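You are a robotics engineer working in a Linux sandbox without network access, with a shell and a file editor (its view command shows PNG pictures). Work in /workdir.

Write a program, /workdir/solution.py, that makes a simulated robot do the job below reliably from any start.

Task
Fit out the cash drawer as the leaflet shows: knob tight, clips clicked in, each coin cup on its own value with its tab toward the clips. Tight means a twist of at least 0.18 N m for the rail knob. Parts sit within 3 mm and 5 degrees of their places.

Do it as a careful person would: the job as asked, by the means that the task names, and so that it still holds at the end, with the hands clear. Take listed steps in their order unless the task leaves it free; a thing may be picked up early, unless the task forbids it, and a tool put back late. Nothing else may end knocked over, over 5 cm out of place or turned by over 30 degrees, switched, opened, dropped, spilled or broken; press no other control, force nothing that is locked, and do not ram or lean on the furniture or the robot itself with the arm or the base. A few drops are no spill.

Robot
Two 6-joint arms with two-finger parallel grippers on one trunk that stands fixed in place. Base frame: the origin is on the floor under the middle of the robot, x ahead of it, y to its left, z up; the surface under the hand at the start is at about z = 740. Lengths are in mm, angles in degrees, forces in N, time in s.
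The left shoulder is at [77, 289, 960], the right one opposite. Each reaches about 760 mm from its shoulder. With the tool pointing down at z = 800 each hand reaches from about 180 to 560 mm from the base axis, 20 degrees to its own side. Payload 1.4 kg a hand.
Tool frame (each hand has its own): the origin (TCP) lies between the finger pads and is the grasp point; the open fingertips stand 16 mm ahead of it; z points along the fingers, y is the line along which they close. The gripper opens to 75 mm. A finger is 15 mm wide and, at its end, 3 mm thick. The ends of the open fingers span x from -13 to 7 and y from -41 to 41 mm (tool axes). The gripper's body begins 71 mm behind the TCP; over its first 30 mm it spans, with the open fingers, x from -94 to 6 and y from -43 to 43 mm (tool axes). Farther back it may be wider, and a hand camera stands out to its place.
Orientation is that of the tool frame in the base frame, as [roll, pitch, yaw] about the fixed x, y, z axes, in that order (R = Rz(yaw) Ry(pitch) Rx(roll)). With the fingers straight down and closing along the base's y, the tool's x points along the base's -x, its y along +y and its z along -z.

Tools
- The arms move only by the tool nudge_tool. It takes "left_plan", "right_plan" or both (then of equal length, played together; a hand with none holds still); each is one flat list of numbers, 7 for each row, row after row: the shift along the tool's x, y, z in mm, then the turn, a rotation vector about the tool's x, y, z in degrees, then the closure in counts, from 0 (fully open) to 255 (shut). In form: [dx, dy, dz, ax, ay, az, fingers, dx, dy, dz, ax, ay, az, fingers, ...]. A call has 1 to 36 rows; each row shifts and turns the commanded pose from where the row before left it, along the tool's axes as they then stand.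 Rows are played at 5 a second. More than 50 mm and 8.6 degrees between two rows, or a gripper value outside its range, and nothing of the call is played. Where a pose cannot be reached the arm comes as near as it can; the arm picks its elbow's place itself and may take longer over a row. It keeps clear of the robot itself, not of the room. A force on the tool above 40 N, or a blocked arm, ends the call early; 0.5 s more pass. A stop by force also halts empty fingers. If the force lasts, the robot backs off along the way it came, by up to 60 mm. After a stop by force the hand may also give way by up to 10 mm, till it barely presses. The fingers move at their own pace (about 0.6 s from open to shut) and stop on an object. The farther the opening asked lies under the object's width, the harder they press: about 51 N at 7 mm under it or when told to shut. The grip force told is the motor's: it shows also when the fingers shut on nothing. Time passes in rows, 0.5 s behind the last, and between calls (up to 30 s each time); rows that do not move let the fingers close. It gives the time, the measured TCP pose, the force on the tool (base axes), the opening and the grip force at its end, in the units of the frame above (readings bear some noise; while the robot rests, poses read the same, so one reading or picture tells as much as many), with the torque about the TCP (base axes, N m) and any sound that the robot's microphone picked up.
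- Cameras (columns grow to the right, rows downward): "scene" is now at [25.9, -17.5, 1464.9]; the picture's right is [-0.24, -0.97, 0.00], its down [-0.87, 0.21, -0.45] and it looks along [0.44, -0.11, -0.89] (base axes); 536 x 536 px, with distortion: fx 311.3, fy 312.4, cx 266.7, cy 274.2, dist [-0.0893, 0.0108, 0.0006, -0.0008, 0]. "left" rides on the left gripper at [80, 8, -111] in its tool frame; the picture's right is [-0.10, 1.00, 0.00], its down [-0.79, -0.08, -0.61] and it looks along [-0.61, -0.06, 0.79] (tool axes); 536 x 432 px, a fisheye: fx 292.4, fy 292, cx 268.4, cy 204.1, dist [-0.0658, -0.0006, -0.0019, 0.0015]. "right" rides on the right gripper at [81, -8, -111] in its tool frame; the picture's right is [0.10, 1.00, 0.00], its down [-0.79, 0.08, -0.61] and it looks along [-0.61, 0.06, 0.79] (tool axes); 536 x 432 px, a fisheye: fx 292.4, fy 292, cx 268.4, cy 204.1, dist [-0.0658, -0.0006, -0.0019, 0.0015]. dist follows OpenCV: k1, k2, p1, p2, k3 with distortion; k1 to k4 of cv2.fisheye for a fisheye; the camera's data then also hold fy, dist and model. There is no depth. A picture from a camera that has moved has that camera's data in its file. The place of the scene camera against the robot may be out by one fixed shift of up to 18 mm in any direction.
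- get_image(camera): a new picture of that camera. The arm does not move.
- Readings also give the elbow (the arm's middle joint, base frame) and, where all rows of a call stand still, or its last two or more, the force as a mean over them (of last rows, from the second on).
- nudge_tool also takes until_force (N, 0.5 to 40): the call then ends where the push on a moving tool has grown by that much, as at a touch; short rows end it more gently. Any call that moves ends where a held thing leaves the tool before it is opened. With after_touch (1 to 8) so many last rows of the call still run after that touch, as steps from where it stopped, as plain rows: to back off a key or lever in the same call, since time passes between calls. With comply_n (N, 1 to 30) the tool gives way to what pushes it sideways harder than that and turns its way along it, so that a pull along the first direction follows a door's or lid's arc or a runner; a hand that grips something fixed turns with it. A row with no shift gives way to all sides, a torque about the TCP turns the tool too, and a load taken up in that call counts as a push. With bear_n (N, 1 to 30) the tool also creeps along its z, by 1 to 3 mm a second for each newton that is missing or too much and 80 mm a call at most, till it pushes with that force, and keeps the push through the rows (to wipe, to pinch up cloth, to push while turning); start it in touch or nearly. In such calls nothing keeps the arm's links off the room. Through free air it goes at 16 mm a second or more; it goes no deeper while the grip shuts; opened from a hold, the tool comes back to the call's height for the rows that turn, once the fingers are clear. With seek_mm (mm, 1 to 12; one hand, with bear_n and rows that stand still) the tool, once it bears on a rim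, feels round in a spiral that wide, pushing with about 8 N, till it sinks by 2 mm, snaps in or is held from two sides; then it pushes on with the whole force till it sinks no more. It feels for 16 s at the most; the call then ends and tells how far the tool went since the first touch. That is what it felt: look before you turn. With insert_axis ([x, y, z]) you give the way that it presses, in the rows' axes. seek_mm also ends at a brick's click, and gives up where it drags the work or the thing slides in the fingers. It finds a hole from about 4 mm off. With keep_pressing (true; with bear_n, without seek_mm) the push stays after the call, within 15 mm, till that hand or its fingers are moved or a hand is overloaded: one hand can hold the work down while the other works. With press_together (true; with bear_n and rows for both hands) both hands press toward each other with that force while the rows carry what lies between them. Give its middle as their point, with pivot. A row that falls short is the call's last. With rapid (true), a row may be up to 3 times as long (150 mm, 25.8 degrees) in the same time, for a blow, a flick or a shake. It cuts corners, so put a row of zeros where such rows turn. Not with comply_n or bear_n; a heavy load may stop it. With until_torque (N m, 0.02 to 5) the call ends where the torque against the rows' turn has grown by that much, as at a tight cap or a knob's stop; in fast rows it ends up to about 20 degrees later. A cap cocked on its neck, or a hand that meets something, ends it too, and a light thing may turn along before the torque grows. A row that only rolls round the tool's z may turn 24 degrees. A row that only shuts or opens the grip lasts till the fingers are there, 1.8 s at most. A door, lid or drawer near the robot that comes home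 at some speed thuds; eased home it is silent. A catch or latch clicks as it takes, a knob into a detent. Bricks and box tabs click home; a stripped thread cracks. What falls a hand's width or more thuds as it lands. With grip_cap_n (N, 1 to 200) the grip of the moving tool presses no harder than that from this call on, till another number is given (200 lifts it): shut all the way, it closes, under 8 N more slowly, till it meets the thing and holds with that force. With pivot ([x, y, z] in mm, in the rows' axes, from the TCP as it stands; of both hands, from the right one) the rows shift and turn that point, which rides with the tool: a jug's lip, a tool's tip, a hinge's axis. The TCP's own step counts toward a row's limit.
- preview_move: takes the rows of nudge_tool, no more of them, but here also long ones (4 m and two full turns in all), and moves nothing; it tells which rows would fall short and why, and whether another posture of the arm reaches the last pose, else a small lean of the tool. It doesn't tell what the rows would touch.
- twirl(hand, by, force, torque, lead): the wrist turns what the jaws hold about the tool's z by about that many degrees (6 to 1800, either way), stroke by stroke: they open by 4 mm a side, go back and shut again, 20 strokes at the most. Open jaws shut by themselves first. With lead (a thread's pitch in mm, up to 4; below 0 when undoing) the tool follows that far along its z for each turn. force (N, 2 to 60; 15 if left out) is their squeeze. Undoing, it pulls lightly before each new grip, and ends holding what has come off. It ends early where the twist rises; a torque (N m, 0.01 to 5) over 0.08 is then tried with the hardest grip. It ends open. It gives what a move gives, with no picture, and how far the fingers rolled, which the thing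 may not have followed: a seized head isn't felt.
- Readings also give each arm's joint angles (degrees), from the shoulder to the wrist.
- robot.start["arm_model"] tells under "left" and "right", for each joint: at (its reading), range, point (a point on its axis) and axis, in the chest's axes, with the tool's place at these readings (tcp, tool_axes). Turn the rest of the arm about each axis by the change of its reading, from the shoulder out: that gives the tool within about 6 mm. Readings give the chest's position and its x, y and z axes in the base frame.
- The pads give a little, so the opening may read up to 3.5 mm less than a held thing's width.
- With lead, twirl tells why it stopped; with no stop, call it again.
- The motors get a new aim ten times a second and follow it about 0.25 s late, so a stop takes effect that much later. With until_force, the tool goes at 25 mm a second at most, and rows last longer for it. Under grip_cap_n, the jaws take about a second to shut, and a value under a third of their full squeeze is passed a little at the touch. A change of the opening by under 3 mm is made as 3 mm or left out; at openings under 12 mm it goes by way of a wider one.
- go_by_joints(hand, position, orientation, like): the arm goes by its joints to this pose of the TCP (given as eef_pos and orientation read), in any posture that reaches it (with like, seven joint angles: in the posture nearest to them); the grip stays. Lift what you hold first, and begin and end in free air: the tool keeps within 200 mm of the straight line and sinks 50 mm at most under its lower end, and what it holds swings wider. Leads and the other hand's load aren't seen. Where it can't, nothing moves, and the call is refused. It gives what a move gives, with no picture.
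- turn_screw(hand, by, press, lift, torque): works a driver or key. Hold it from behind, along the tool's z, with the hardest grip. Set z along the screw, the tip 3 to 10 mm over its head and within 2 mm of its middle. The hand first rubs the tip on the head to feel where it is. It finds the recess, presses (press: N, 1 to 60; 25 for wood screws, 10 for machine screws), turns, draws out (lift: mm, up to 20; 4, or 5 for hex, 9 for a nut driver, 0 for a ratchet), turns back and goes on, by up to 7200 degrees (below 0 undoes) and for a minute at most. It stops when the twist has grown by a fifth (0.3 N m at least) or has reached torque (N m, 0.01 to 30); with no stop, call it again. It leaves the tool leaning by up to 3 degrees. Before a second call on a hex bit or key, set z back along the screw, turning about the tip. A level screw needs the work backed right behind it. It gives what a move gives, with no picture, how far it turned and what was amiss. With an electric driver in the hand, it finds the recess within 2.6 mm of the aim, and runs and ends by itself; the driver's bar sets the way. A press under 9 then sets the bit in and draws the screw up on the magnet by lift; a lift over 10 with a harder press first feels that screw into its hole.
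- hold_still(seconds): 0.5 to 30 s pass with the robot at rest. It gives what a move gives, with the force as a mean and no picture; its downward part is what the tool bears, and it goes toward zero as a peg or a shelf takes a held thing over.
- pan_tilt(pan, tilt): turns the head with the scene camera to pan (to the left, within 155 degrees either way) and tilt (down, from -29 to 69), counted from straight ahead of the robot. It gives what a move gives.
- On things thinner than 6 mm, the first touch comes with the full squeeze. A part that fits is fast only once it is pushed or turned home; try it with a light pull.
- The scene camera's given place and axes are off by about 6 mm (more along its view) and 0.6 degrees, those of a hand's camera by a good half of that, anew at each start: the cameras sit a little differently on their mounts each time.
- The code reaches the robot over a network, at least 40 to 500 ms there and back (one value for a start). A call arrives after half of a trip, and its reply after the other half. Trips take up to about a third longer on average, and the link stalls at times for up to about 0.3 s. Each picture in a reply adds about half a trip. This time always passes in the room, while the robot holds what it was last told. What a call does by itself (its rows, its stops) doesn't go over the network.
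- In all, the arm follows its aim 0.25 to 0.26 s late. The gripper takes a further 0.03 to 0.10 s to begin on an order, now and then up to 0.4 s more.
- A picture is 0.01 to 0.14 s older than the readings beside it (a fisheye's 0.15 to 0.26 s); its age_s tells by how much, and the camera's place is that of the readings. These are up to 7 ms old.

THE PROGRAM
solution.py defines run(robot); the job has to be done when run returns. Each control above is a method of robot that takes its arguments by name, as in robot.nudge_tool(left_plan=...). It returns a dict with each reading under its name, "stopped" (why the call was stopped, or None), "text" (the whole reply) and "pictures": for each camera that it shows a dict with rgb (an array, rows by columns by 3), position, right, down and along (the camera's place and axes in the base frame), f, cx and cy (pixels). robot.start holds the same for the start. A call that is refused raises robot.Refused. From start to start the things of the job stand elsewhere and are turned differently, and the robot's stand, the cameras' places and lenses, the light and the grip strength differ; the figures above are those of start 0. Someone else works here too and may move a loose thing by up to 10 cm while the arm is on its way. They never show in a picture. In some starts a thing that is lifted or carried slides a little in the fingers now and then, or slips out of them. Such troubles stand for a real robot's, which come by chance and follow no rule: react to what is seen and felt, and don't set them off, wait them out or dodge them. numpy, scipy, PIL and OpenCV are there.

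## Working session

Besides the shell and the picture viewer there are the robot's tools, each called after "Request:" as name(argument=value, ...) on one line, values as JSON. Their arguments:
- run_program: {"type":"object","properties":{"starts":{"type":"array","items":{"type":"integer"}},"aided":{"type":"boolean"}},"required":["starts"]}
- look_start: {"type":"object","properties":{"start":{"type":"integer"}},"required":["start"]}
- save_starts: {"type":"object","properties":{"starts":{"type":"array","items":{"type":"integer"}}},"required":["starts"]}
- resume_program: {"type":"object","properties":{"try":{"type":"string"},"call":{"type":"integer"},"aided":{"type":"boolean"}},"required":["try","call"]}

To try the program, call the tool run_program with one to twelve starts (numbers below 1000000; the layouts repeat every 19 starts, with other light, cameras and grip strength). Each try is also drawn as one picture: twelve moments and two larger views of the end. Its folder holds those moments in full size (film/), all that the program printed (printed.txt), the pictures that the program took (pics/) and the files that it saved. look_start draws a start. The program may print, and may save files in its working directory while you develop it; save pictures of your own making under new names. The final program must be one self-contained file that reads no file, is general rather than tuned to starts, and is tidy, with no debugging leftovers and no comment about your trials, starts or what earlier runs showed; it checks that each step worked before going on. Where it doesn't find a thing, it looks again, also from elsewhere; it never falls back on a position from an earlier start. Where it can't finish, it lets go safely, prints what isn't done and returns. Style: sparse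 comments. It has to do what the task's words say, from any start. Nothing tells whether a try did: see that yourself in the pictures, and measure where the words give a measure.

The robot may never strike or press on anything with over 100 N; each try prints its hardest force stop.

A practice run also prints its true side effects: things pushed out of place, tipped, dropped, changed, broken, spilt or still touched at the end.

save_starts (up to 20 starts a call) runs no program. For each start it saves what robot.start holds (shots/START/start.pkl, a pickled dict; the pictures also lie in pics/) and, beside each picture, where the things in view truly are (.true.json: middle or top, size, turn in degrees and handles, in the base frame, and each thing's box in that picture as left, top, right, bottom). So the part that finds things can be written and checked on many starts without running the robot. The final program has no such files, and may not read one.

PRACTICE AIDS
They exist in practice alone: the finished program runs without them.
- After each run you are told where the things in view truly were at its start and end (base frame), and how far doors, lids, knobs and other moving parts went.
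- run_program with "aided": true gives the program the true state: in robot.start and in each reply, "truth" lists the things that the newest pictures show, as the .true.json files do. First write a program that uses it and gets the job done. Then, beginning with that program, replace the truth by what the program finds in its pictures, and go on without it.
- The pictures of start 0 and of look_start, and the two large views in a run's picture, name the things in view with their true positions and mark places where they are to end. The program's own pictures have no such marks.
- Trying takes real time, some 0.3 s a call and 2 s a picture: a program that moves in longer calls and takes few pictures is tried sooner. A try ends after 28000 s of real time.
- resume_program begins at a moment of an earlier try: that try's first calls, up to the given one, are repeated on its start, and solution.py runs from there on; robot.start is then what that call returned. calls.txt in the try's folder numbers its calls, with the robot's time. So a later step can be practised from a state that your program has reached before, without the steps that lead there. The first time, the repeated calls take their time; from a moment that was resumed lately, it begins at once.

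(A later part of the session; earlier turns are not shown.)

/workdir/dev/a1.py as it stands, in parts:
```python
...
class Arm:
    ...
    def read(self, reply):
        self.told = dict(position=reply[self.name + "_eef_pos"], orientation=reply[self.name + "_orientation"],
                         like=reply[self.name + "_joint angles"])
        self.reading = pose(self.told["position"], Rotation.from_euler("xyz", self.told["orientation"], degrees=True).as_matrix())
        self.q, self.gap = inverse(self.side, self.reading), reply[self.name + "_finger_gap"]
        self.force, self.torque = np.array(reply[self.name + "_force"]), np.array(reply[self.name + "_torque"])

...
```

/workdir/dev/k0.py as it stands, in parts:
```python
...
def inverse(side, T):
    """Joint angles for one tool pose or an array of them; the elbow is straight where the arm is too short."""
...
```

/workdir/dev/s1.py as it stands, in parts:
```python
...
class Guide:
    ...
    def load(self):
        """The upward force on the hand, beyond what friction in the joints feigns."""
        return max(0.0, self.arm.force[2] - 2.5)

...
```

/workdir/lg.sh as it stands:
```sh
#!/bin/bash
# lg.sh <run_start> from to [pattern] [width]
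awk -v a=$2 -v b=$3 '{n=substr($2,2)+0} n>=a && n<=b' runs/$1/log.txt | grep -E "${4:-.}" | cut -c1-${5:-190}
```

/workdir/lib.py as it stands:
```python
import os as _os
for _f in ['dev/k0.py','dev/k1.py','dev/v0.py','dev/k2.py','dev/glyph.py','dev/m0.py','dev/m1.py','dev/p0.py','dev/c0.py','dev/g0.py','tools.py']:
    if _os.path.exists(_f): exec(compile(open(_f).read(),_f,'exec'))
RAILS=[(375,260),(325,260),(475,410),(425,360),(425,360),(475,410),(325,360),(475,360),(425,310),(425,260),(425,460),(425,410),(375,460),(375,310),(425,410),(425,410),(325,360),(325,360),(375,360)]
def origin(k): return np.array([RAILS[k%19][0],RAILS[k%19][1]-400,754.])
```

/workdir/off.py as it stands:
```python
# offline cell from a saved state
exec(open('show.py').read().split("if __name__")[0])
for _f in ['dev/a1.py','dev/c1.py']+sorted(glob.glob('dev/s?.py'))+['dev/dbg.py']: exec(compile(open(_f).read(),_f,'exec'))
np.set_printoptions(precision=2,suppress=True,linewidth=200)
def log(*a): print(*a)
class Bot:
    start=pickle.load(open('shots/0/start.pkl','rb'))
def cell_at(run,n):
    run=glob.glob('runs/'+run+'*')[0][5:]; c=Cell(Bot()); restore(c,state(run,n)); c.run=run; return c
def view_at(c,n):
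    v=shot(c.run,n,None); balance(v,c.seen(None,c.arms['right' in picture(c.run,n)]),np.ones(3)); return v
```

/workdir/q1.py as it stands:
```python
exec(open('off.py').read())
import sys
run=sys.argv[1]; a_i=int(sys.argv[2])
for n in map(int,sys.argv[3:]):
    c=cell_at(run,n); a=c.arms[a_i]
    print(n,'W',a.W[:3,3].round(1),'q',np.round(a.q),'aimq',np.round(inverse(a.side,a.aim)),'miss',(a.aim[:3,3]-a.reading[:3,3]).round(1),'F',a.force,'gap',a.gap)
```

Request:
resume_program(try="037_start22", call=42, aided=true)

```text
start 22: the program ran to its end; ended at 91 s after 9 calls; force stops 1, the hardest at 40 N; side effects: cd divider0 is still touched; picture: runs/038_start22/film.png
truly, at the start (base frame, mm): note divider middle [340.0, 175.0, 774.0], turned -90.0 degrees; note divider middle [340.0, 215.0, 774.0], turned -90.0 degrees; note divider middle [340.0, 255.0, 774.0], turned -90.0 degrees; clip rail middle [425.0, 360.0, 767.0], turned 0.0 degrees; coin cup middle [471.0, -424.0, 780.0], turned 101.0 degrees; coin cup middle [385.0, -275.0, 780.0], turned -90.0 degrees; coin cup middle [567.0, -385.0, 780.0], turned -11.0 degrees; coin cup middle [305.0, -275.0, 780.0], turned -90.0 degrees; coin cup middle [299.0, -487.0, 775.0], turned -178.0 degrees; coin cup middle [547.0, -303.0, 780.0], turned -27.0 degrees; coin cup middle [305.0, -380.0, 780.0], turned -90.0 degrees; coin cup middle [465.0, -275.0, 780.0], turned -90.0 degrees; rail knob middle [388.0, 316.0, 767.0], turned -5.0 degrees; note clip middle [525.0, 304.0, 787.0], turned -90.0 degrees; note clip middle [524.0, 260.0, 787.0], turned -90.0 degrees; note clip middle [525.0, 216.0, 787.0], turned -90.0 degrees
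truly, at the end (base frame, mm): note divider middle [461.0, -103.0, 812.0], turned 89.0 degrees; note divider middle [340.0, 215.0, 774.0], turned -90.0 degrees; note divider middle [340.0, 255.0, 774.0], turned -90.0 degrees; clip rail middle [425.0, 360.0, 767.0], turned 0.0 degrees; coin cup middle [471.0, -424.0, 780.0], turned 101.0 degrees; coin cup middle [385.0, -275.0, 780.0], turned -90.0 degrees; coin cup middle [567.0, -385.0, 780.0], turned -11.0 degrees; coin cup middle [305.0, -275.0, 780.0], turned -90.0 degrees; coin cup middle [299.0, -487.0, 775.0], turned -178.0 degrees; coin cup middle [547.0, -303.0, 780.0], turned -27.0 degrees; coin cup middle [305.0, -380.0, 780.0], turned -90.0 degrees; coin cup middle [465.0, -275.0, 780.0], turned -90.0 degrees; rail knob middle [388.0, 316.0, 767.0], turned -5.0 degrees; note clip middle [525.0, 304.0, 787.0], turned -90.0 degrees; note clip middle [524.0, 260.0, 787.0], turned -90.0 degrees; note clip middle [525.0, 216.0, 787.0], turned -90.0 degrees
```

```bash
cd /workdir && cut -c1-330 runs/038_start22/log.txt | head -30; python - <<'E'
import pickle
s=pickle.load(open('shots/0/start.pkl','rb'))
m=s['arm_model']['right']
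for j in m['joints'] if isinstance(m,dict) and 'joints' in m else m: print(j)
E
```

```text
85 #43 1 miss [0.9 0.1 0.7] at [ 0.6 -0.1 -0.7] q [21.9 62.2  0.  46.6 76.5 85.3 22.7] aimq [ 21.8  62.8  45.4  77.2   4.8 -22.8] F [-8.5 -2.6 -0.3] [-0.  -0.1  0.1] None
86 #45 2 miss [ 1.7 -0.1  0.4] at [ 1.3  0.1 -0.4] q [21.9 63.1  0.  44.9 77.6 85.3 22.7] aimq [ 21.8  63.4  44.3  77.8   4.8 -22.7] F [-9.3 -4.3 -0.4] [-0. -0.  0.] None
87 #46 3 miss [2.4 0.5 0.1] at [ 2.1 -0.5 -0.1] q [21.8 63.7  0.  43.9 78.3 85.3 22.7] aimq [ 21.7  64.   43.1  78.3   4.8 -22.6] F [-9.9 -3.9 -0.5] [-0.  -0.1  0. ] None
88 #47 4 miss [ 3.4  1.3 -1. ] at [ 2.6 -1.3  1. ] q [21.7 63.8  0.  43.2 78.8 85.3 22.7] aimq [ 21.6  64.6  41.9  78.9   4.8 -22.6] F [-9.5 -3.4  0.8] [-0.1 -0.1 -0. ] None
89 #49 5 miss [ 4.   1.4 -0.8] at [ 3.5 -1.4  0.8] q [21.6 64.7  0.  41.8 79.7 85.3 22.6] aimq [ 21.6  65.3  40.6  79.6   4.8 -22.5] F [-9.3 -3.1 -0.1] [-0.  0. -0.] None
90 #50 6 miss [ 5.4  0.7 -0.7] at [ 3.6 -0.7  0.7] q [21.7 64.9  0.  41.3 80.  85.1 22.7] aimq [ 21.5  66.   39.3  80.2   4.8 -22.4] F [-15.7  -5.3  -0.9] [ 0.2 -0.6 -0.1] None
91 #51 STOP right stopped in row 1 (right hand): the force on the tool passed its limit at 40 N (the readings are from after the stop); the commanded pose is now the measured one
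91 #51 7 miss [0. 0. 0.] at [ 4.2  8.5 -3.1] q [21.8 66.2  0.  39.9 79.7 82.7 22.7] aimq [ 21.8  66.1  40.   79.7   7.3 -22.7] F [4.  3.5 0. ] [ 0.1 -0.1  0. ] stopped in row 1 (right hand): the force on the tool passed its limit at 40 N (the readings are from after the stop); the commanded pose is now the measured one
91 #51 time_s: 91.1
left_eef_pos: [446.6, 18.3, 1021.7]
left_orientation: [-142.4, 22.1, 169.9]
left_force: [-0.5, 0.0, -0.4]
left_torque: [-0.05, 0.0, 0.01]
left_finger_gap: 75.0
left_grasp_force: 0.0
left_joint angles: [24.5, 28.7, 0.0, 67.8, 52.6, 58.9, 15.6]
left_elbow: [192.8, 239.1, 1192.0]
right_eef_pos: [462.7, -97.8, 824.7]
right_orientation: [175.5, -8.2, 179.1]
right_force: [4.0, 3.5, 0.0]
right_torque: [0.08, -0.06, 0.0]
right_finger_gap: 2.9
right_grasp_force: 60.4
right_joint angles: [21.8, 66.2, 0.0, 39.9, 79.7, 82.7, 22.7]
right_elbow: [303.1, -203.1, 1067.2]
right joints allow a turn about the tool's z of: [90.0, -140.0]
chest position: [0.0, 0.0, 959.9]
chest axes: [[1.0, 0.0, 0.0], [0.0, 1.0, 0.0], [0.0, 0.0, 1.0]]
head pan, tilt: [0.1, 60.0]
stops so far: 1, the hardest at 40 N
at
range
point
axis
slides
tcp
tool_axes
```

```bash
cd /workdir && ls runs/038_start22/film | head -20; python - <<'E'
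from PIL import Image
im=Image.open('runs/038_start22/film.png'); print(im.size)
w,h=im.size; im.crop((0,int(h*0.55),w,h)).save('v/a.png')
E
```

```text
00_0s.png
01_6s.png
02_11s.png
03_26s.png
04_32s.png
05_43s.png
06_51s.png
07_64s.png
08_69s.png
09_81s.png
10_87s.png
11_91s.png
(1280, 1000)
```

View /workdir/v/a.png

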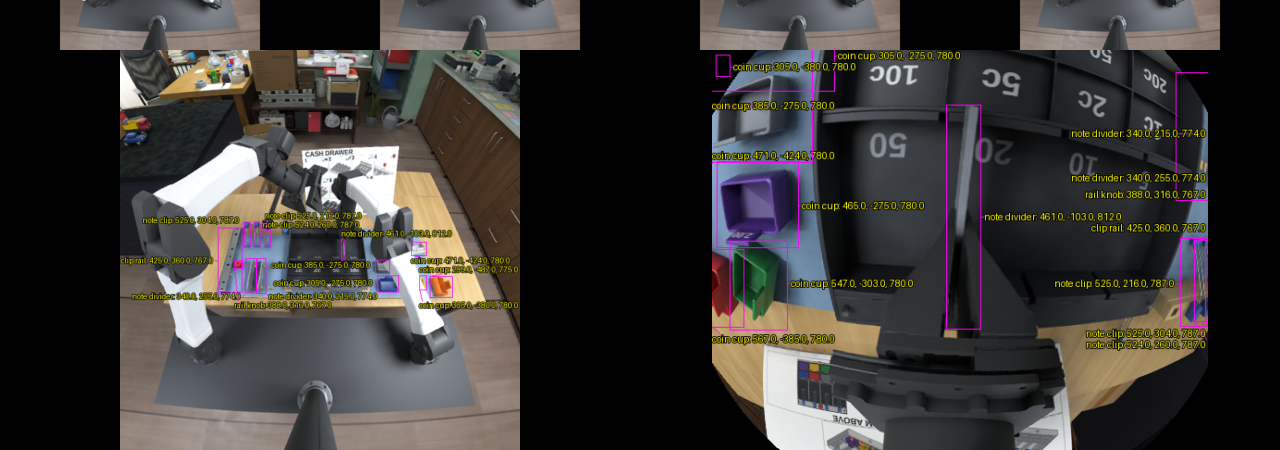

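```bash
cd /workdir && python - <<'E'
import cv2,glob,numpy as np
a=cv2.imread('runs/038_start22/film/11_91s.png'); print(a.shape)
h,w=a.shape[:2]
a=cv2.resize(a[int(h*.15):int(h*.65),int(w*.25):int(w*.75)],(700,700),interpolation=cv2.INTER_CUBIC)
cv2.imwrite('v/b.png',a)
E
python show.py 037_start22 38 m=0 s=1.62 c=1; python - <<'E'
import cv2,numpy as np
a=cv2.imread('/workdir/v/a.png'); b=cv2.imread('/workdir/v/b.png'); a=cv2.resize(a,(868,700)); cv2.imwrite('/workdir/v/a.png',np.hstack([b,a]))
E
```

```text
(400, 640, 3)
```

View /workdir/v/a.png

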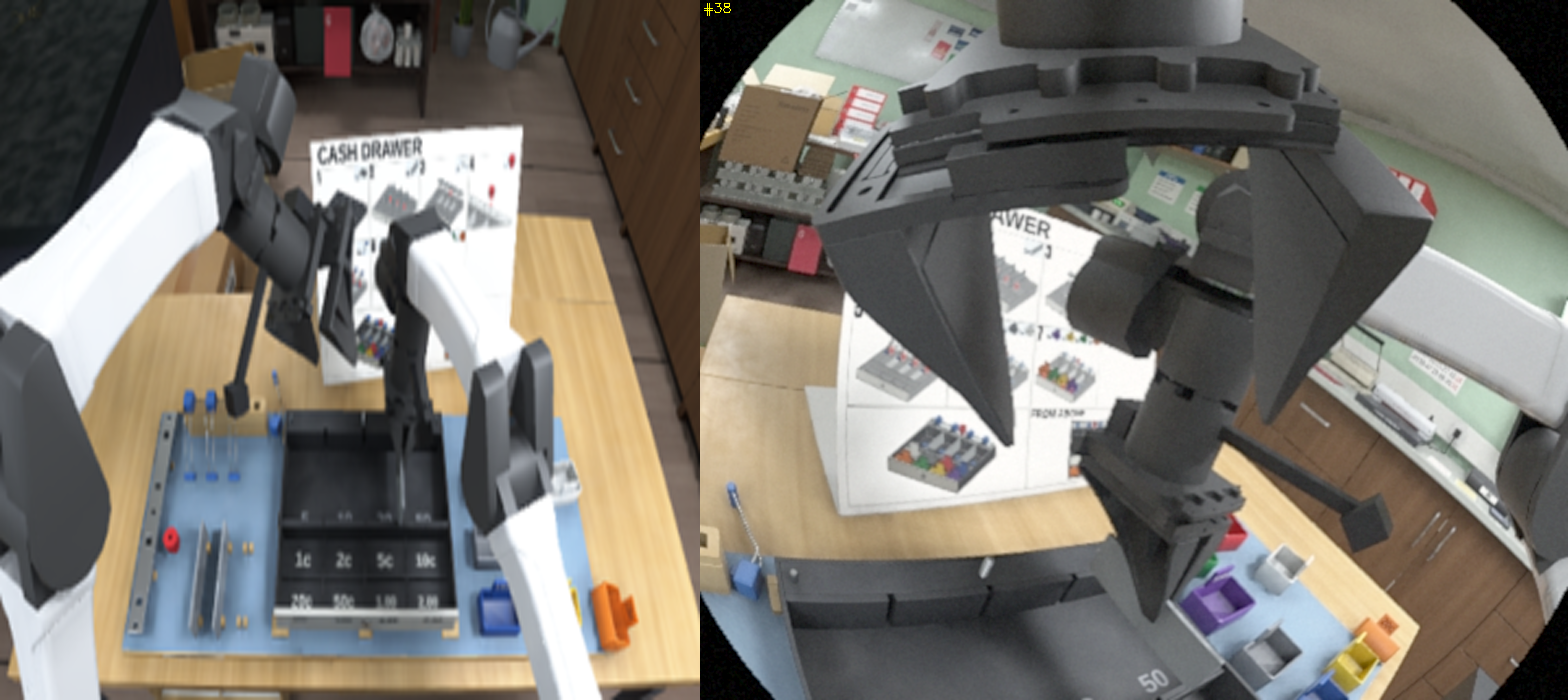

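```bash
cd /workdir && cat > pm.py <<'E'
exec(open('lib.py').read())
import sys
for run in sys.argv[1:]:
  for d in sorted(glob.glob(f'runs/{run}_start*'),key=lambda s:int(s.split('start')[1])):
    rows=[[],[]]
    for f in glob.glob(d+'/state/*.pkl'):
        s=pickle.load(open(f,'rb'))
        for i,(a,p,h) in enumerate(s['arms']):
            if 'aim' in a: rows[i].append((*a['q'],*(inverse(a['side'],a['aim'])-a['q']),int(f.split('/')[-1][:-4])))
    out=d[5:]
    for i in (0,1):
        r=np.array(rows[i]); r=r[np.unique(r[:,:6].round(1),axis=0,return_index=True)[1]]
        top=r[np.argsort(-r[:,3])[:3]]
        lag=r[r[:,9]>1.5]
        out+='  %s max %s lagging %s'%('LR'[i],' '.join('%.1f(%+.1f)'%(t[3],t[9]) for t in top),' '.join('%.0f(%+.1f)'%(t[3],t[9]) for t in lag[np.argsort(-lag[:,9])[:4]]))
    print(out)
E
python pm.py 037 029 027; python - <<'E'
import pickle
s=pickle.load(open('/workdir/shots/0/start.pkl','rb'))
print(s['arm_model']['right']['range'])
E
```

```text
037_start19  L max 78.9(+0.0) 71.4(+0.9) 71.3(+1.0) lagging   R max 87.7(-0.1) 87.6(+0.0) 72.4(+0.2) lagging 
037_start21  L max 82.7(-0.1) 82.6(+0.0) 78.3(-0.3) lagging   R max 80.4(+0.0) 78.3(-1.8) 78.3(-1.8) lagging 52(+2.6) 53(+2.3) 63(+2.2) 69(+2.1)
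037_start22  L max 77.2(+0.0) 71.0(-3.6) 71.0(-3.6) lagging   R max 85.2(+0.0) 85.2(+0.0) 80.8(+0.7) lagging 80(+3.9) 80(+3.5) 80(+3.4) 80(+3.4)
037_start23  L max 77.7(+0.0) 76.5(-0.9) 76.4(-0.7) lagging   R max 78.7(+0.0) 75.8(-0.5) 75.8(+0.2) lagging 54(+2.4) 54(+2.3) 54(+2.2) 54(+2.2)
037_start24  L max 78.2(-1.7) 78.0(-1.6) 76.8(-2.2) lagging 44(+3.3) 44(+2.9) 45(+2.1) 45(+2.1)  R max 86.8(+0.0) 80.8(-3.4) 80.4(-3.0) lagging 
037_start25  L max 80.1(-1.3) 79.9(-1.1) 79.9(-1.1) lagging   R max 82.2(-1.7) 82.1(-1.6) 80.2(-1.7) lagging 10(+1.5)
037_start26  L max 76.4(+0.0) 76.1(-0.2) 75.9(+0.0) lagging   R max 83.4(-0.0) 83.4(+0.0) 76.1(+0.0) lagging 33(+1.9) 33(+1.9) 40(+1.7) 40(+1.6)
037_start27  L max 78.8(+0.0) 72.9(+0.8) 68.4(-0.0) lagging 38(+1.7)  R max 79.9(+0.1) 79.5(+0.4) 78.1(+0.4) lagging 60(+1.6) 60(+1.5) 60(+1.5) 60(+1.5)
037_start28  L max 79.6(+0.0) 73.6(+0.2) 69.1(-0.7) lagging   R max 83.1(-0.5) 83.1(-0.4) 81.9(+0.1) lagging 67(+1.6) -23(+1.6) 67(+1.6) 67(+1.6)
037_start29  L max 75.5(+0.0) 74.9(-0.3) 74.9(-0.3) lagging 73(+4.0) 62(+2.8) 61(+2.8) 61(+2.1)  R max 75.8(+0.0) 73.8(-0.2) 73.7(-0.1) lagging 
037_start33  L max 77.3(+0.0) 70.4(-0.1) 70.3(+0.0) lagging -32(+3.0) 47(+2.4) -31(+2.1) 65(+1.7)  R max 80.4(+2.2) 79.9(+2.8) 79.6(+2.8) lagging 79(+2.9) 69(+2.9) 69(+2.8) 80(+2.8)
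037_start34  L max 76.8(+0.0) 76.2(+0.1) 76.1(+0.2) lagging   R max 80.9(+0.5) 80.9(+0.5) 77.5(+0.7) lagging 
029_start20  L max 78.4(+0.0) 68.4(+0.0) 68.4(+0.0) lagging 52(+1.7)  R max 77.8(+0.1) 77.7(+0.2) 76.5(+0.1) lagging 
029_start24  L max 76.2(+0.0) 68.8(-0.4) 68.7(-0.4) lagging   R max 86.8(+0.0) 86.8(+0.0) 69.3(+0.5) lagging 
029_start26  L max 76.4(+0.0) 69.9(-0.4) 69.8(-0.3) lagging   R max 83.4(-0.0) 83.4(+0.0) 70.8(-1.2) lagging 
029_start27  L max 78.8(+0.0) 75.2(+0.9) 69.7(-0.8) lagging 65(+1.8) 49(+1.7) 67(+1.6) 65(+1.6)  R max 83.4(-35.7) 83.0(-0.3) 82.9(+0.0) lagging 41(+33.0) 41(+32.9) 72(+1.7) 67(+1.6)
029_start29  L max 78.8(+7.2) 78.2(-10.0) 78.2(-9.9) lagging 78(+8.4) 79(+7.2) 71(+6.6) 72(+5.2)  R max 75.8(+0.0) 69.7(-0.4) 69.5(-0.2) lagging 
029_start30  L max 76.9(+0.0) 73.0(-0.1) 72.9(-0.0) lagging 46(+2.8) 56(+2.7) 47(+2.5) 47(+2.4)  R max 80.0(-0.0) 80.0(+0.0) 73.9(-0.4) lagging 62(+2.2) 62(+2.1) 63(+1.9) 63(+1.8)
029_start31  L max 80.9(+0.1) 80.4(+0.6) 80.0(+0.2) lagging 73(+1.5)  R max 78.4(-0.4) 78.3(-0.3) 75.6(-0.8) lagging 
029_start32  L max 79.3(+0.0) 68.5(-0.1) 68.5(-0.1) lagging   R max 79.0(-0.9) 78.7(-0.8) 78.4(+0.4) lagging 
029_start34  L max 78.8(+0.2) 78.7(+0.4) 77.8(+0.5) lagging 58(+2.5) 59(+2.1) 58(+2.1) 59(+2.1)  R max 83.5(+0.2) 83.2(+0.5) 75.3(+0.0) lagging 
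029_start35  L max 76.7(+0.0) 71.5(-0.1) 71.4(-0.0) lagging   R max 77.8(-0.7) 77.7(-0.7) 76.8(-0.8) lagging 
029_start36  L max 86.9(+0.0) 78.0(-0.5) 77.6(-0.1) lagging   R max 79.1(+0.0) 78.8(+0.3) 77.4(+0.0) lagging 
029_start37  L max 79.2(+0.9) 79.1(+1.0) 78.8(-1.8) lagging   R max 87.8(+0.0) 84.5(-0.7) 84.3(-0.5) lagging 
027_start0  L max 79.0(+0.0) 73.9(-0.5) 73.5(-0.2) lagging   R max 76.6(+0.0) 71.0(+0.4) 70.9(+0.4) lagging 
027_start4  L max 77.0(+0.0) 75.7(+1.1) 75.5(+1.3) lagging   R max 84.6(-1.3) 84.4(-1.1) 82.5(-0.9) lagging 
027_start6  L max 85.7(+0.0) 75.7(-0.4) 75.7(-0.4) lagging   R max 86.4(+0.4) 86.3(+0.5) 85.1(+0.0) lagging 
027_start7  L max 77.0(+0.0) 69.5(-0.3) 69.5(-0.3) lagging 50(+1.9) 50(+1.8) 50(+1.6) 49(+1.6)  R max 83.5(-0.0) 83.5(+0.0) 77.5(-1.0) lagging 
027_start9  L max 77.9(+0.0) 68.4(+0.1) 68.4(+0.1) lagging   R max 84.2(+0.0) 84.0(+0.2) 79.3(-0.5) lagging 
027_start10  L max 75.5(+0.0) 72.4(+0.6) 72.4(+0.6) lagging 56(+1.8) 56(+1.8) 59(+1.6) 56(+1.6)  R max 84.1(+1.0) 84.1(+1.0) 83.1(+0.0) lagging 
027_start14  L max 75.7(+0.0) 71.6(-0.4) 71.5(-0.3) lagging   R max 84.3(+0.6) 84.0(+0.9) 80.4(+0.6) lagging 68(+2.1)
027_start16  L max 81.5(+0.0) 71.9(+0.3) 71.8(+0.4) lagging 60(+1.7)  R max 86.2(+0.5) 86.2(+0.4) 86.1(+0.6) lagging 
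[[-148.0, 173.0], [-88.0, 118.0], [0.0, 0.0], [2.0, 175.0], [-88.0, 88.0], [2.0, 178.0], [-118.0, 118.0]]
```

```bash
cd /workdir && cat > pm.py <<'E'
exec(open('lib.py').read())
import sys
for run in sys.argv[1:]:
  for d in sorted(glob.glob(f'runs/{run}_start*'),key=lambda s:int(s.split('start')[1])):
    rows=[[],[]]
    for f in glob.glob(d+'/state/*.pkl'):
        s=pickle.load(open(f,'rb'))
        for i,(a,p,h) in enumerate(s['arms']):
            if 'aim' in a: rows[i].append((*a['q'],*(inverse(a['side'],a['aim'])-a['q']),np.linalg.norm(a['force']),int(f.split('/')[-1][:-4])))
    out=d[5:]
    for i in (0,1):
        r=np.array(rows[i]); r=r[np.unique(r[:,:6].round(0),axis=0,return_index=True)[1]]
        top=r[np.argsort(r[:,2])[:3]]
        out+='  %s %s'%('LR'[i],' '.join('[s%.0f e%.0f(%+.1f) p%.0f F%.0f]'%(t[1],t[2],t[8],t[3],t[12]) for t in top if t[2]<44))
    print(out)
E
python pm.py 037 029; python q1.py 037_start22 1 228 229 230 231; ./lg.sh 037_start22 205 236 "." 170 | grep -v -E "track|detect|look|held"
```

```text
037_start19  L   R 
037_start21  L [s62 e41(+0.4) p83 F4] [s63 e43(-0.2) p58 F10]  R [s72 e27(+4.1) p78 F10] [s72 e28(+3.8) p78 F10] [s66 e43(+0.8) p40 F12]
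037_start22  L [s70 e32(-3.3) p52 F13] [s69 e36(-3.5) p50 F12] [s65 e36(-0.2) p55 F15]  R [s66 e26(+3.8) p74 F10] [s62 e26(+0.0) p73 F9] [s65 e26(+3.5) p73 F10]
037_start23  L [s60 e39(-1.4) p52 F4] [s64 e40(+0.2) p73 F11] [s69 e40(+0.5) p41 F9]  R [s65 e32(+4.9) p74 F3] [s66 e37(+4.6) p69 F6] [s59 e41(+0.6) p64 F6]
037_start24  L [s79 e26(-1.5) p45 F9] [s79 e27(-3.2) p44 F8] [s77 e29(-4.2) p47 F4]  R [s65 e33(+6.4) p81 F9] [s64 e34(+5.2) p80 F9] [s62 e36(+2.1) p66 F9]
037_start25  L [s59 e43(+2.6) p80 F9] [s62 e44(+0.7) p77 F10] [s59 e44(+2.4) p80 F1]  R [s63 e38(+3.8) p74 F12] [s63 e39(+3.6) p74 F12]
037_start26  L [s63 e41(+1.3) p45 F10] [s63 e42(+0.8) p44 F10] [s61 e43(+0.4) p56 F11]  R [s65 e42(-0.1) p57 F3] [s64 e42(-0.4) p57 F3] [s64 e43(-1.5) p30 F12]
037_start27  L [s65 e35(+0.1) p58 F14] [s65 e35(-0.0) p58 F14] [s67 e36(+0.2) p54 F11]  R [s64 e41(+1.0) p57 F13] [s64 e42(+0.3) p56 F13] [s57 e42(+0.3) p69 F11]
037_start28  L [s65 e43(+1.8) p31 F8] [s65 e43(+2.0) p31 F7]  R [s63 e35(+0.1) p81 F3] [s61 e35(+0.2) p82 F9] [s61 e36(-0.5) p82 F9]
037_start29  L [s59 e28(-2.5) p73 F12] [s62 e32(+0.3) p75 F10] [s61 e34(-0.6) p73 F11]  R [s62 e38(+3.0) p63 F5] [s62 e41(+1.1) p64 F3] [s62 e42(+4.3) p60 F5]
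037_start33  L [s70 e35(+1.6) p57 F13] [s62 e38(-1.2) p64 F4] [s61 e39(-1.2) p70 F7]  R [s63 e34(+2.1) p61 F10] [s63 e35(+1.1) p61 F10] [s63 e35(-4.5) p80 F7]
037_start34  L [s64 e36(+1.8) p65 F2] [s63 e36(+1.6) p65 F2] [s59 e38(-1.0) p58 F10]  R [s58 e42(+0.2) p69 F12] [s58 e43(-0.3) p68 F2] [s58 e44(-1.1) p67 F2]
029_start20  L [s64 e37(-0.6) p50 F13] [s64 e38(-0.6) p48 F11] [s64 e38(-1.2) p49 F13]  R [s59 e41(-2.0) p62 F10] [s59 e41(-2.2) p63 F10]
029_start24  L [s76 e21(+5.9) p62 F2] [s76 e22(+4.9) p63 F9] [s74 e25(+2.0) p61 F9]  R 
029_start26  L [s61 e43(-0.5) p55 F14] [s61 e44(-0.9) p55 F8]  R [s75 e28(+0.3) p71 F9] [s75 e28(+0.0) p70 F9] [s75 e29(-0.4) p68 F3]
029_start27  L [s70 e24(-0.5) p67 F7] [s69 e24(+2.3) p69 F7] [s70 e24(+0.4) p68 F5]  R [s70 e19(+42.5) p83 F4] [s70 e21(+0.0) p83 F6] [s65 e27(+0.8) p83 F8]
029_start29  L [s63 e26(+2.2) p71 F12] [s64 e26(+2.7) p72 F16] [s63 e27(+1.3) p73 F9]  R 
029_start30  L [s68 e25(+4.0) p72 F8] [s63 e33(-0.8) p67 F12] [s63 e34(-1.9) p66 F12]  R 
029_start31  L   R [s60 e36(+0.8) p78 F10] [s59 e40(+1.2) p76 F13] [s59 e41(+1.2) p74 F12]
029_start32  L [s58 e44(+0.8) p67 F7] [s57 e44(+0.4) p67 F7]  R 
029_start34  L [s65 e29(+1.6) p69 F11] [s64 e29(-0.0) p69 F10] [s64 e30(-0.4) p69 F10]  R [s58 e41(+3.0) p65 F7]
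029_start35  L [s59 e43(+0.5) p71 F12] [s59 e43(+0.2) p71 F12] [s59 e44(+1.5) p70 F11]  R 
029_start36  L [s59 e41(+0.1) p70 F9] [s59 e42(+0.0) p71 F9] [s55 e42(+0.9) p78 F2]  R [s63 e39(+0.0) p76 F4] [s62 e39(-0.2) p76 F4]
029_start37  L [s68 e31(-0.9) p78 F6] [s67 e33(-0.4) p77 F11] [s64 e34(-1.6) p79 F4]  R [s70 e21(+0.0) p88 F7] [s64 e37(-2.4) p78 F10] [s63 e38(+2.2) p72 F1]
228 W [120.1  -2.9 128.3] q [24. 65. 26. 73. 29. 68.] aimq [24. 64. 29. 73. 29. 69.] miss [-5.5 -2.3 -6.8] F [-9.6 -3.5 -0.8] gap 39.9
229 W [117.7  -3.6 123.8] q [24. 66. 26. 74. 29. 68.] aimq [24. 64. 29. 73. 29. 69.] miss [-2.8 -0.2 -2. ] F [-9.6 -3.5 -0.8] gap 39.9
230 W [115.5  -3.2 123.7] q [24. 65. 28. 74. 28. 68.] aimq [24. 64. 29. 73. 29. 69.] miss [-0.6 -0.7 -1.8] F [3.6 1.9 1.1] gap 43.0
231 W [125.6   1.7 151.4] q [24. 62. 26. 73. 28. 68.] aimq [24. 62. 26. 73. 28. 68.] miss [0. 0. 0.] F [ 8.3  3.2 -0.1] gap 43.0
291 #206 go 14.0 [0. 0. 0. 0.] is [-0.1  0.  17.1] F [-3.   3.6  1.1] M [ 0.2  0.  -1. ] gap 24.8
292 #207 go 4.7 [0. 0. 0. 0.] is [ 0.4 -0.9  9.7] F [ 5.5 -3.8  7. ] M [ 0.8  1.5 -0.3] gap 24.8
294 #208 go 4.7 [-0.5  1.1  0.   0. ] is [-0.5 -0.   9.4] F [ 6.3 -4.4  8.4] M [0.7 1.5 0. ] gap 24.8
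296 #209 go 4.7 [0.4 1.6 0.  0. ] is [ 0.9 -0.   9.2] F [ 0.2 -0.5  7.9] M [1.1 1.4 0. ] gap 24.8
297 #210 go 4.7 [-1.3  2.6  0.   0. ] is [-1.   1.1  9.5] F [ 5.9 -3.3  9.6] M [ 0.9  1.7 -0.4] gap 24.8
299 #211 go 4.7 [0.1 2.9 0.  0. ] is [1.1 1.6 9.1] F [-6.7  4.6  4.7] M [0.5 0.5 0. ] gap 24.8
300 #212 go 4.7 [1.3 0.2 0.  0. ] is [ 1.1 -1.1  9.5] F [ 5.1 -3.7  8.5] M [ 1.1  1.6 -0.5] gap 24.8
302 #213 go 4.7 [-2.2  1.1  0.   0. ] is [-0.8 -0.3  9.7] F [ 5.1 -4.7  8.1] M [ 1.   1.1 -0.5] gap 24.8
304 #214 go 4.7 [-3.4  2.1  0.   0. ] is [-2.2  0.7  9.3] F [ 6.  -3.3  7.8] M [ 1.1  0.8 -0.2] gap 24.8
305 #215 go 14.7 [-3.4  2.1  0.   0. ] is [-2.4  1.8 13.7] F [-9.3  7.4 -1.4] M [-0.9 -0.5  0. ] gap 24.8
306 #217 go 4.7 [-1.1  1.4  0.   0. ] is [-0.5 -0.1  9.6] F [ 4.9 -3.6  8. ] M [ 1.   0.6 -0.4] gap 24.8
308 #218 go 4.7 [-0.   1.2  0.   0. ] is [0.3 0.3 9.4] F [ 2.7 -1.5  7.4] M [ 0.7  1.1 -0.6] gap 24.8
310 #219 go 4.7 [0.5 0.1 0.  0. ] is [ 0.9 -1.6  9.6] F [ 5.8 -3.2  8.7] M [ 0.5  1.8 -0.5] gap 24.8
311 #220 go 4.7 [-1.9  2.4  0.   0. ] is [-0.3  0.6  9.4] F [ 7.3 -5.1  8.2] M [0.9 1.  0.1] gap 24.8
313 #221 go 4.7 [0.6 1.4 0.  0. ] is [ 1.7 -0.3  9.2] F [ 4.4 -4.4  8. ] M [1.3 1.6 0.3] gap 24.8
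315 #222 go 4.7 [-3.1  2.7  0.   0. ] is [-1.2  0.7  9.5] F [ 5.9 -3.7  9.3] M [ 0.7  1.3 -0.3] gap 24.8
316 #223 go 4.7 [-2.5  0.4  0.   0. ] is [-2.6 -0.7  6.4] F [ 8.5 -6.1  3.7] M [ 0.7  1.8 -0.4] gap 24.8
319 #226 sits knob <1.05 sup0.88 n92 col0.99 bl0.11 sh1.00 [113.9  -0.1  60.1] r[  0.1   0.2 -29.7]> <1.05 sup0.89 n92 col0.99 bl0.11 sh1.00 [113.6   0.1  60.3] r[  0.1  
319 #226 STROKE right 17 [24.  61.6 43.  61.2 28.7 68.6] [ 34.   57.6  50.9  53.8 -26.2 -63.7]
328 #229 knob <-0.23 sup0.12 n94 col0.00 bl0.28 sh1.00 [114.8  -0.2  53.4] r[ 0.1 -0.  -0. ]>
332 #231 STOP right stopped in row 4 (right hand): the force on the tool passed its limit at 40 N (the readings are from after the stop); the commanded pose is now the me
332 #231 TROUBLE it is not on the stud
334 #233 PLAN knob <right c1.09 tilt24 tip[ 1.1  0.  16.7] y[0. 1. 0.] gap35> -> <right c0.20 tilt22 tip[ 1.1 -0.  16.7] y[0. 1. 0.] gap42> goal[114.5   0.   53.3] r[ 0. 
340 #235 TROUBLE knob it is not in sight
```

```bash
cd /workdir && ls dev && wc -l dev/*.py && cat mk.sh && cat dev/main.py
```

```text
a0.py
a1.py
base0.py
c1.py
dbg.py
e1.py
e10.py
e11.py
e12.py
e13.py
e2.py
e3.py
e4.py
e5.py
e6.py
e7.py
e8.py
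e9.py
g0.py
g0_old.txt
glyph.py
k0.py
k1.py
k2.py
m0.py
m1.py
main.py
p0.py
s1.py
s2.py
s3.py
v0.py
    54 dev/a0.py
   229 dev/a1.py
    26 dev/base0.py
   258 dev/c1.py
    82 dev/dbg.py
    14 dev/e1.py
    25 dev/e10.py
    32 dev/e11.py
    32 dev/e12.py
    15 dev/e13.py
    26 dev/e2.py
    31 dev/e3.py
    35 dev/e4.py
    55 dev/e5.py
    23 dev/e6.py
    21 dev/e7.py
     8 dev/e8.py
    12 dev/e9.py
   330 dev/g0.py
    26 dev/glyph.py
   121 dev/k0.py
    66 dev/k1.py
    71 dev/k2.py
   133 dev/m0.py
    54 dev/m1.py
    17 dev/main.py
   357 dev/p0.py
   259 dev/s1.py
   200 dev/s2.py
   145 dev/s3.py
   342 dev/v0.py
  3099 total
#!/bin/bash
cd /workdir/dev; cat k0.py k1.py v0.py k2.py glyph.py m0.py m1.py p0.py g0.py a1.py c1.py $(ls s?.py 2>/dev/null) dbg.py "$@" > ../solution.py; cd ..; python -m py_compile solution.py


def run(robot):
    cell = Cell(robot)
    try:
        if not resumed(cell):  #D
            cell.begin()  #U
        for step in (fit_dividers, fit_rail, fit_knob, fit_clips, fit_cups):
            if not any(attempt(step, cell) for _ in range(3)):
                break
            log("=====", step.__name__)  #D
    except Trouble as trouble:
        print("Stopped:", trouble)
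    finally:
        leave(cell)
    undone = [t.name for t in cell.things if not (t.done and (t.fast or t.part not in (KNOB, CLIP)))]
    print("Not done: " + ", ".join(undone) if undone else "The drawer is fitted out.")
```

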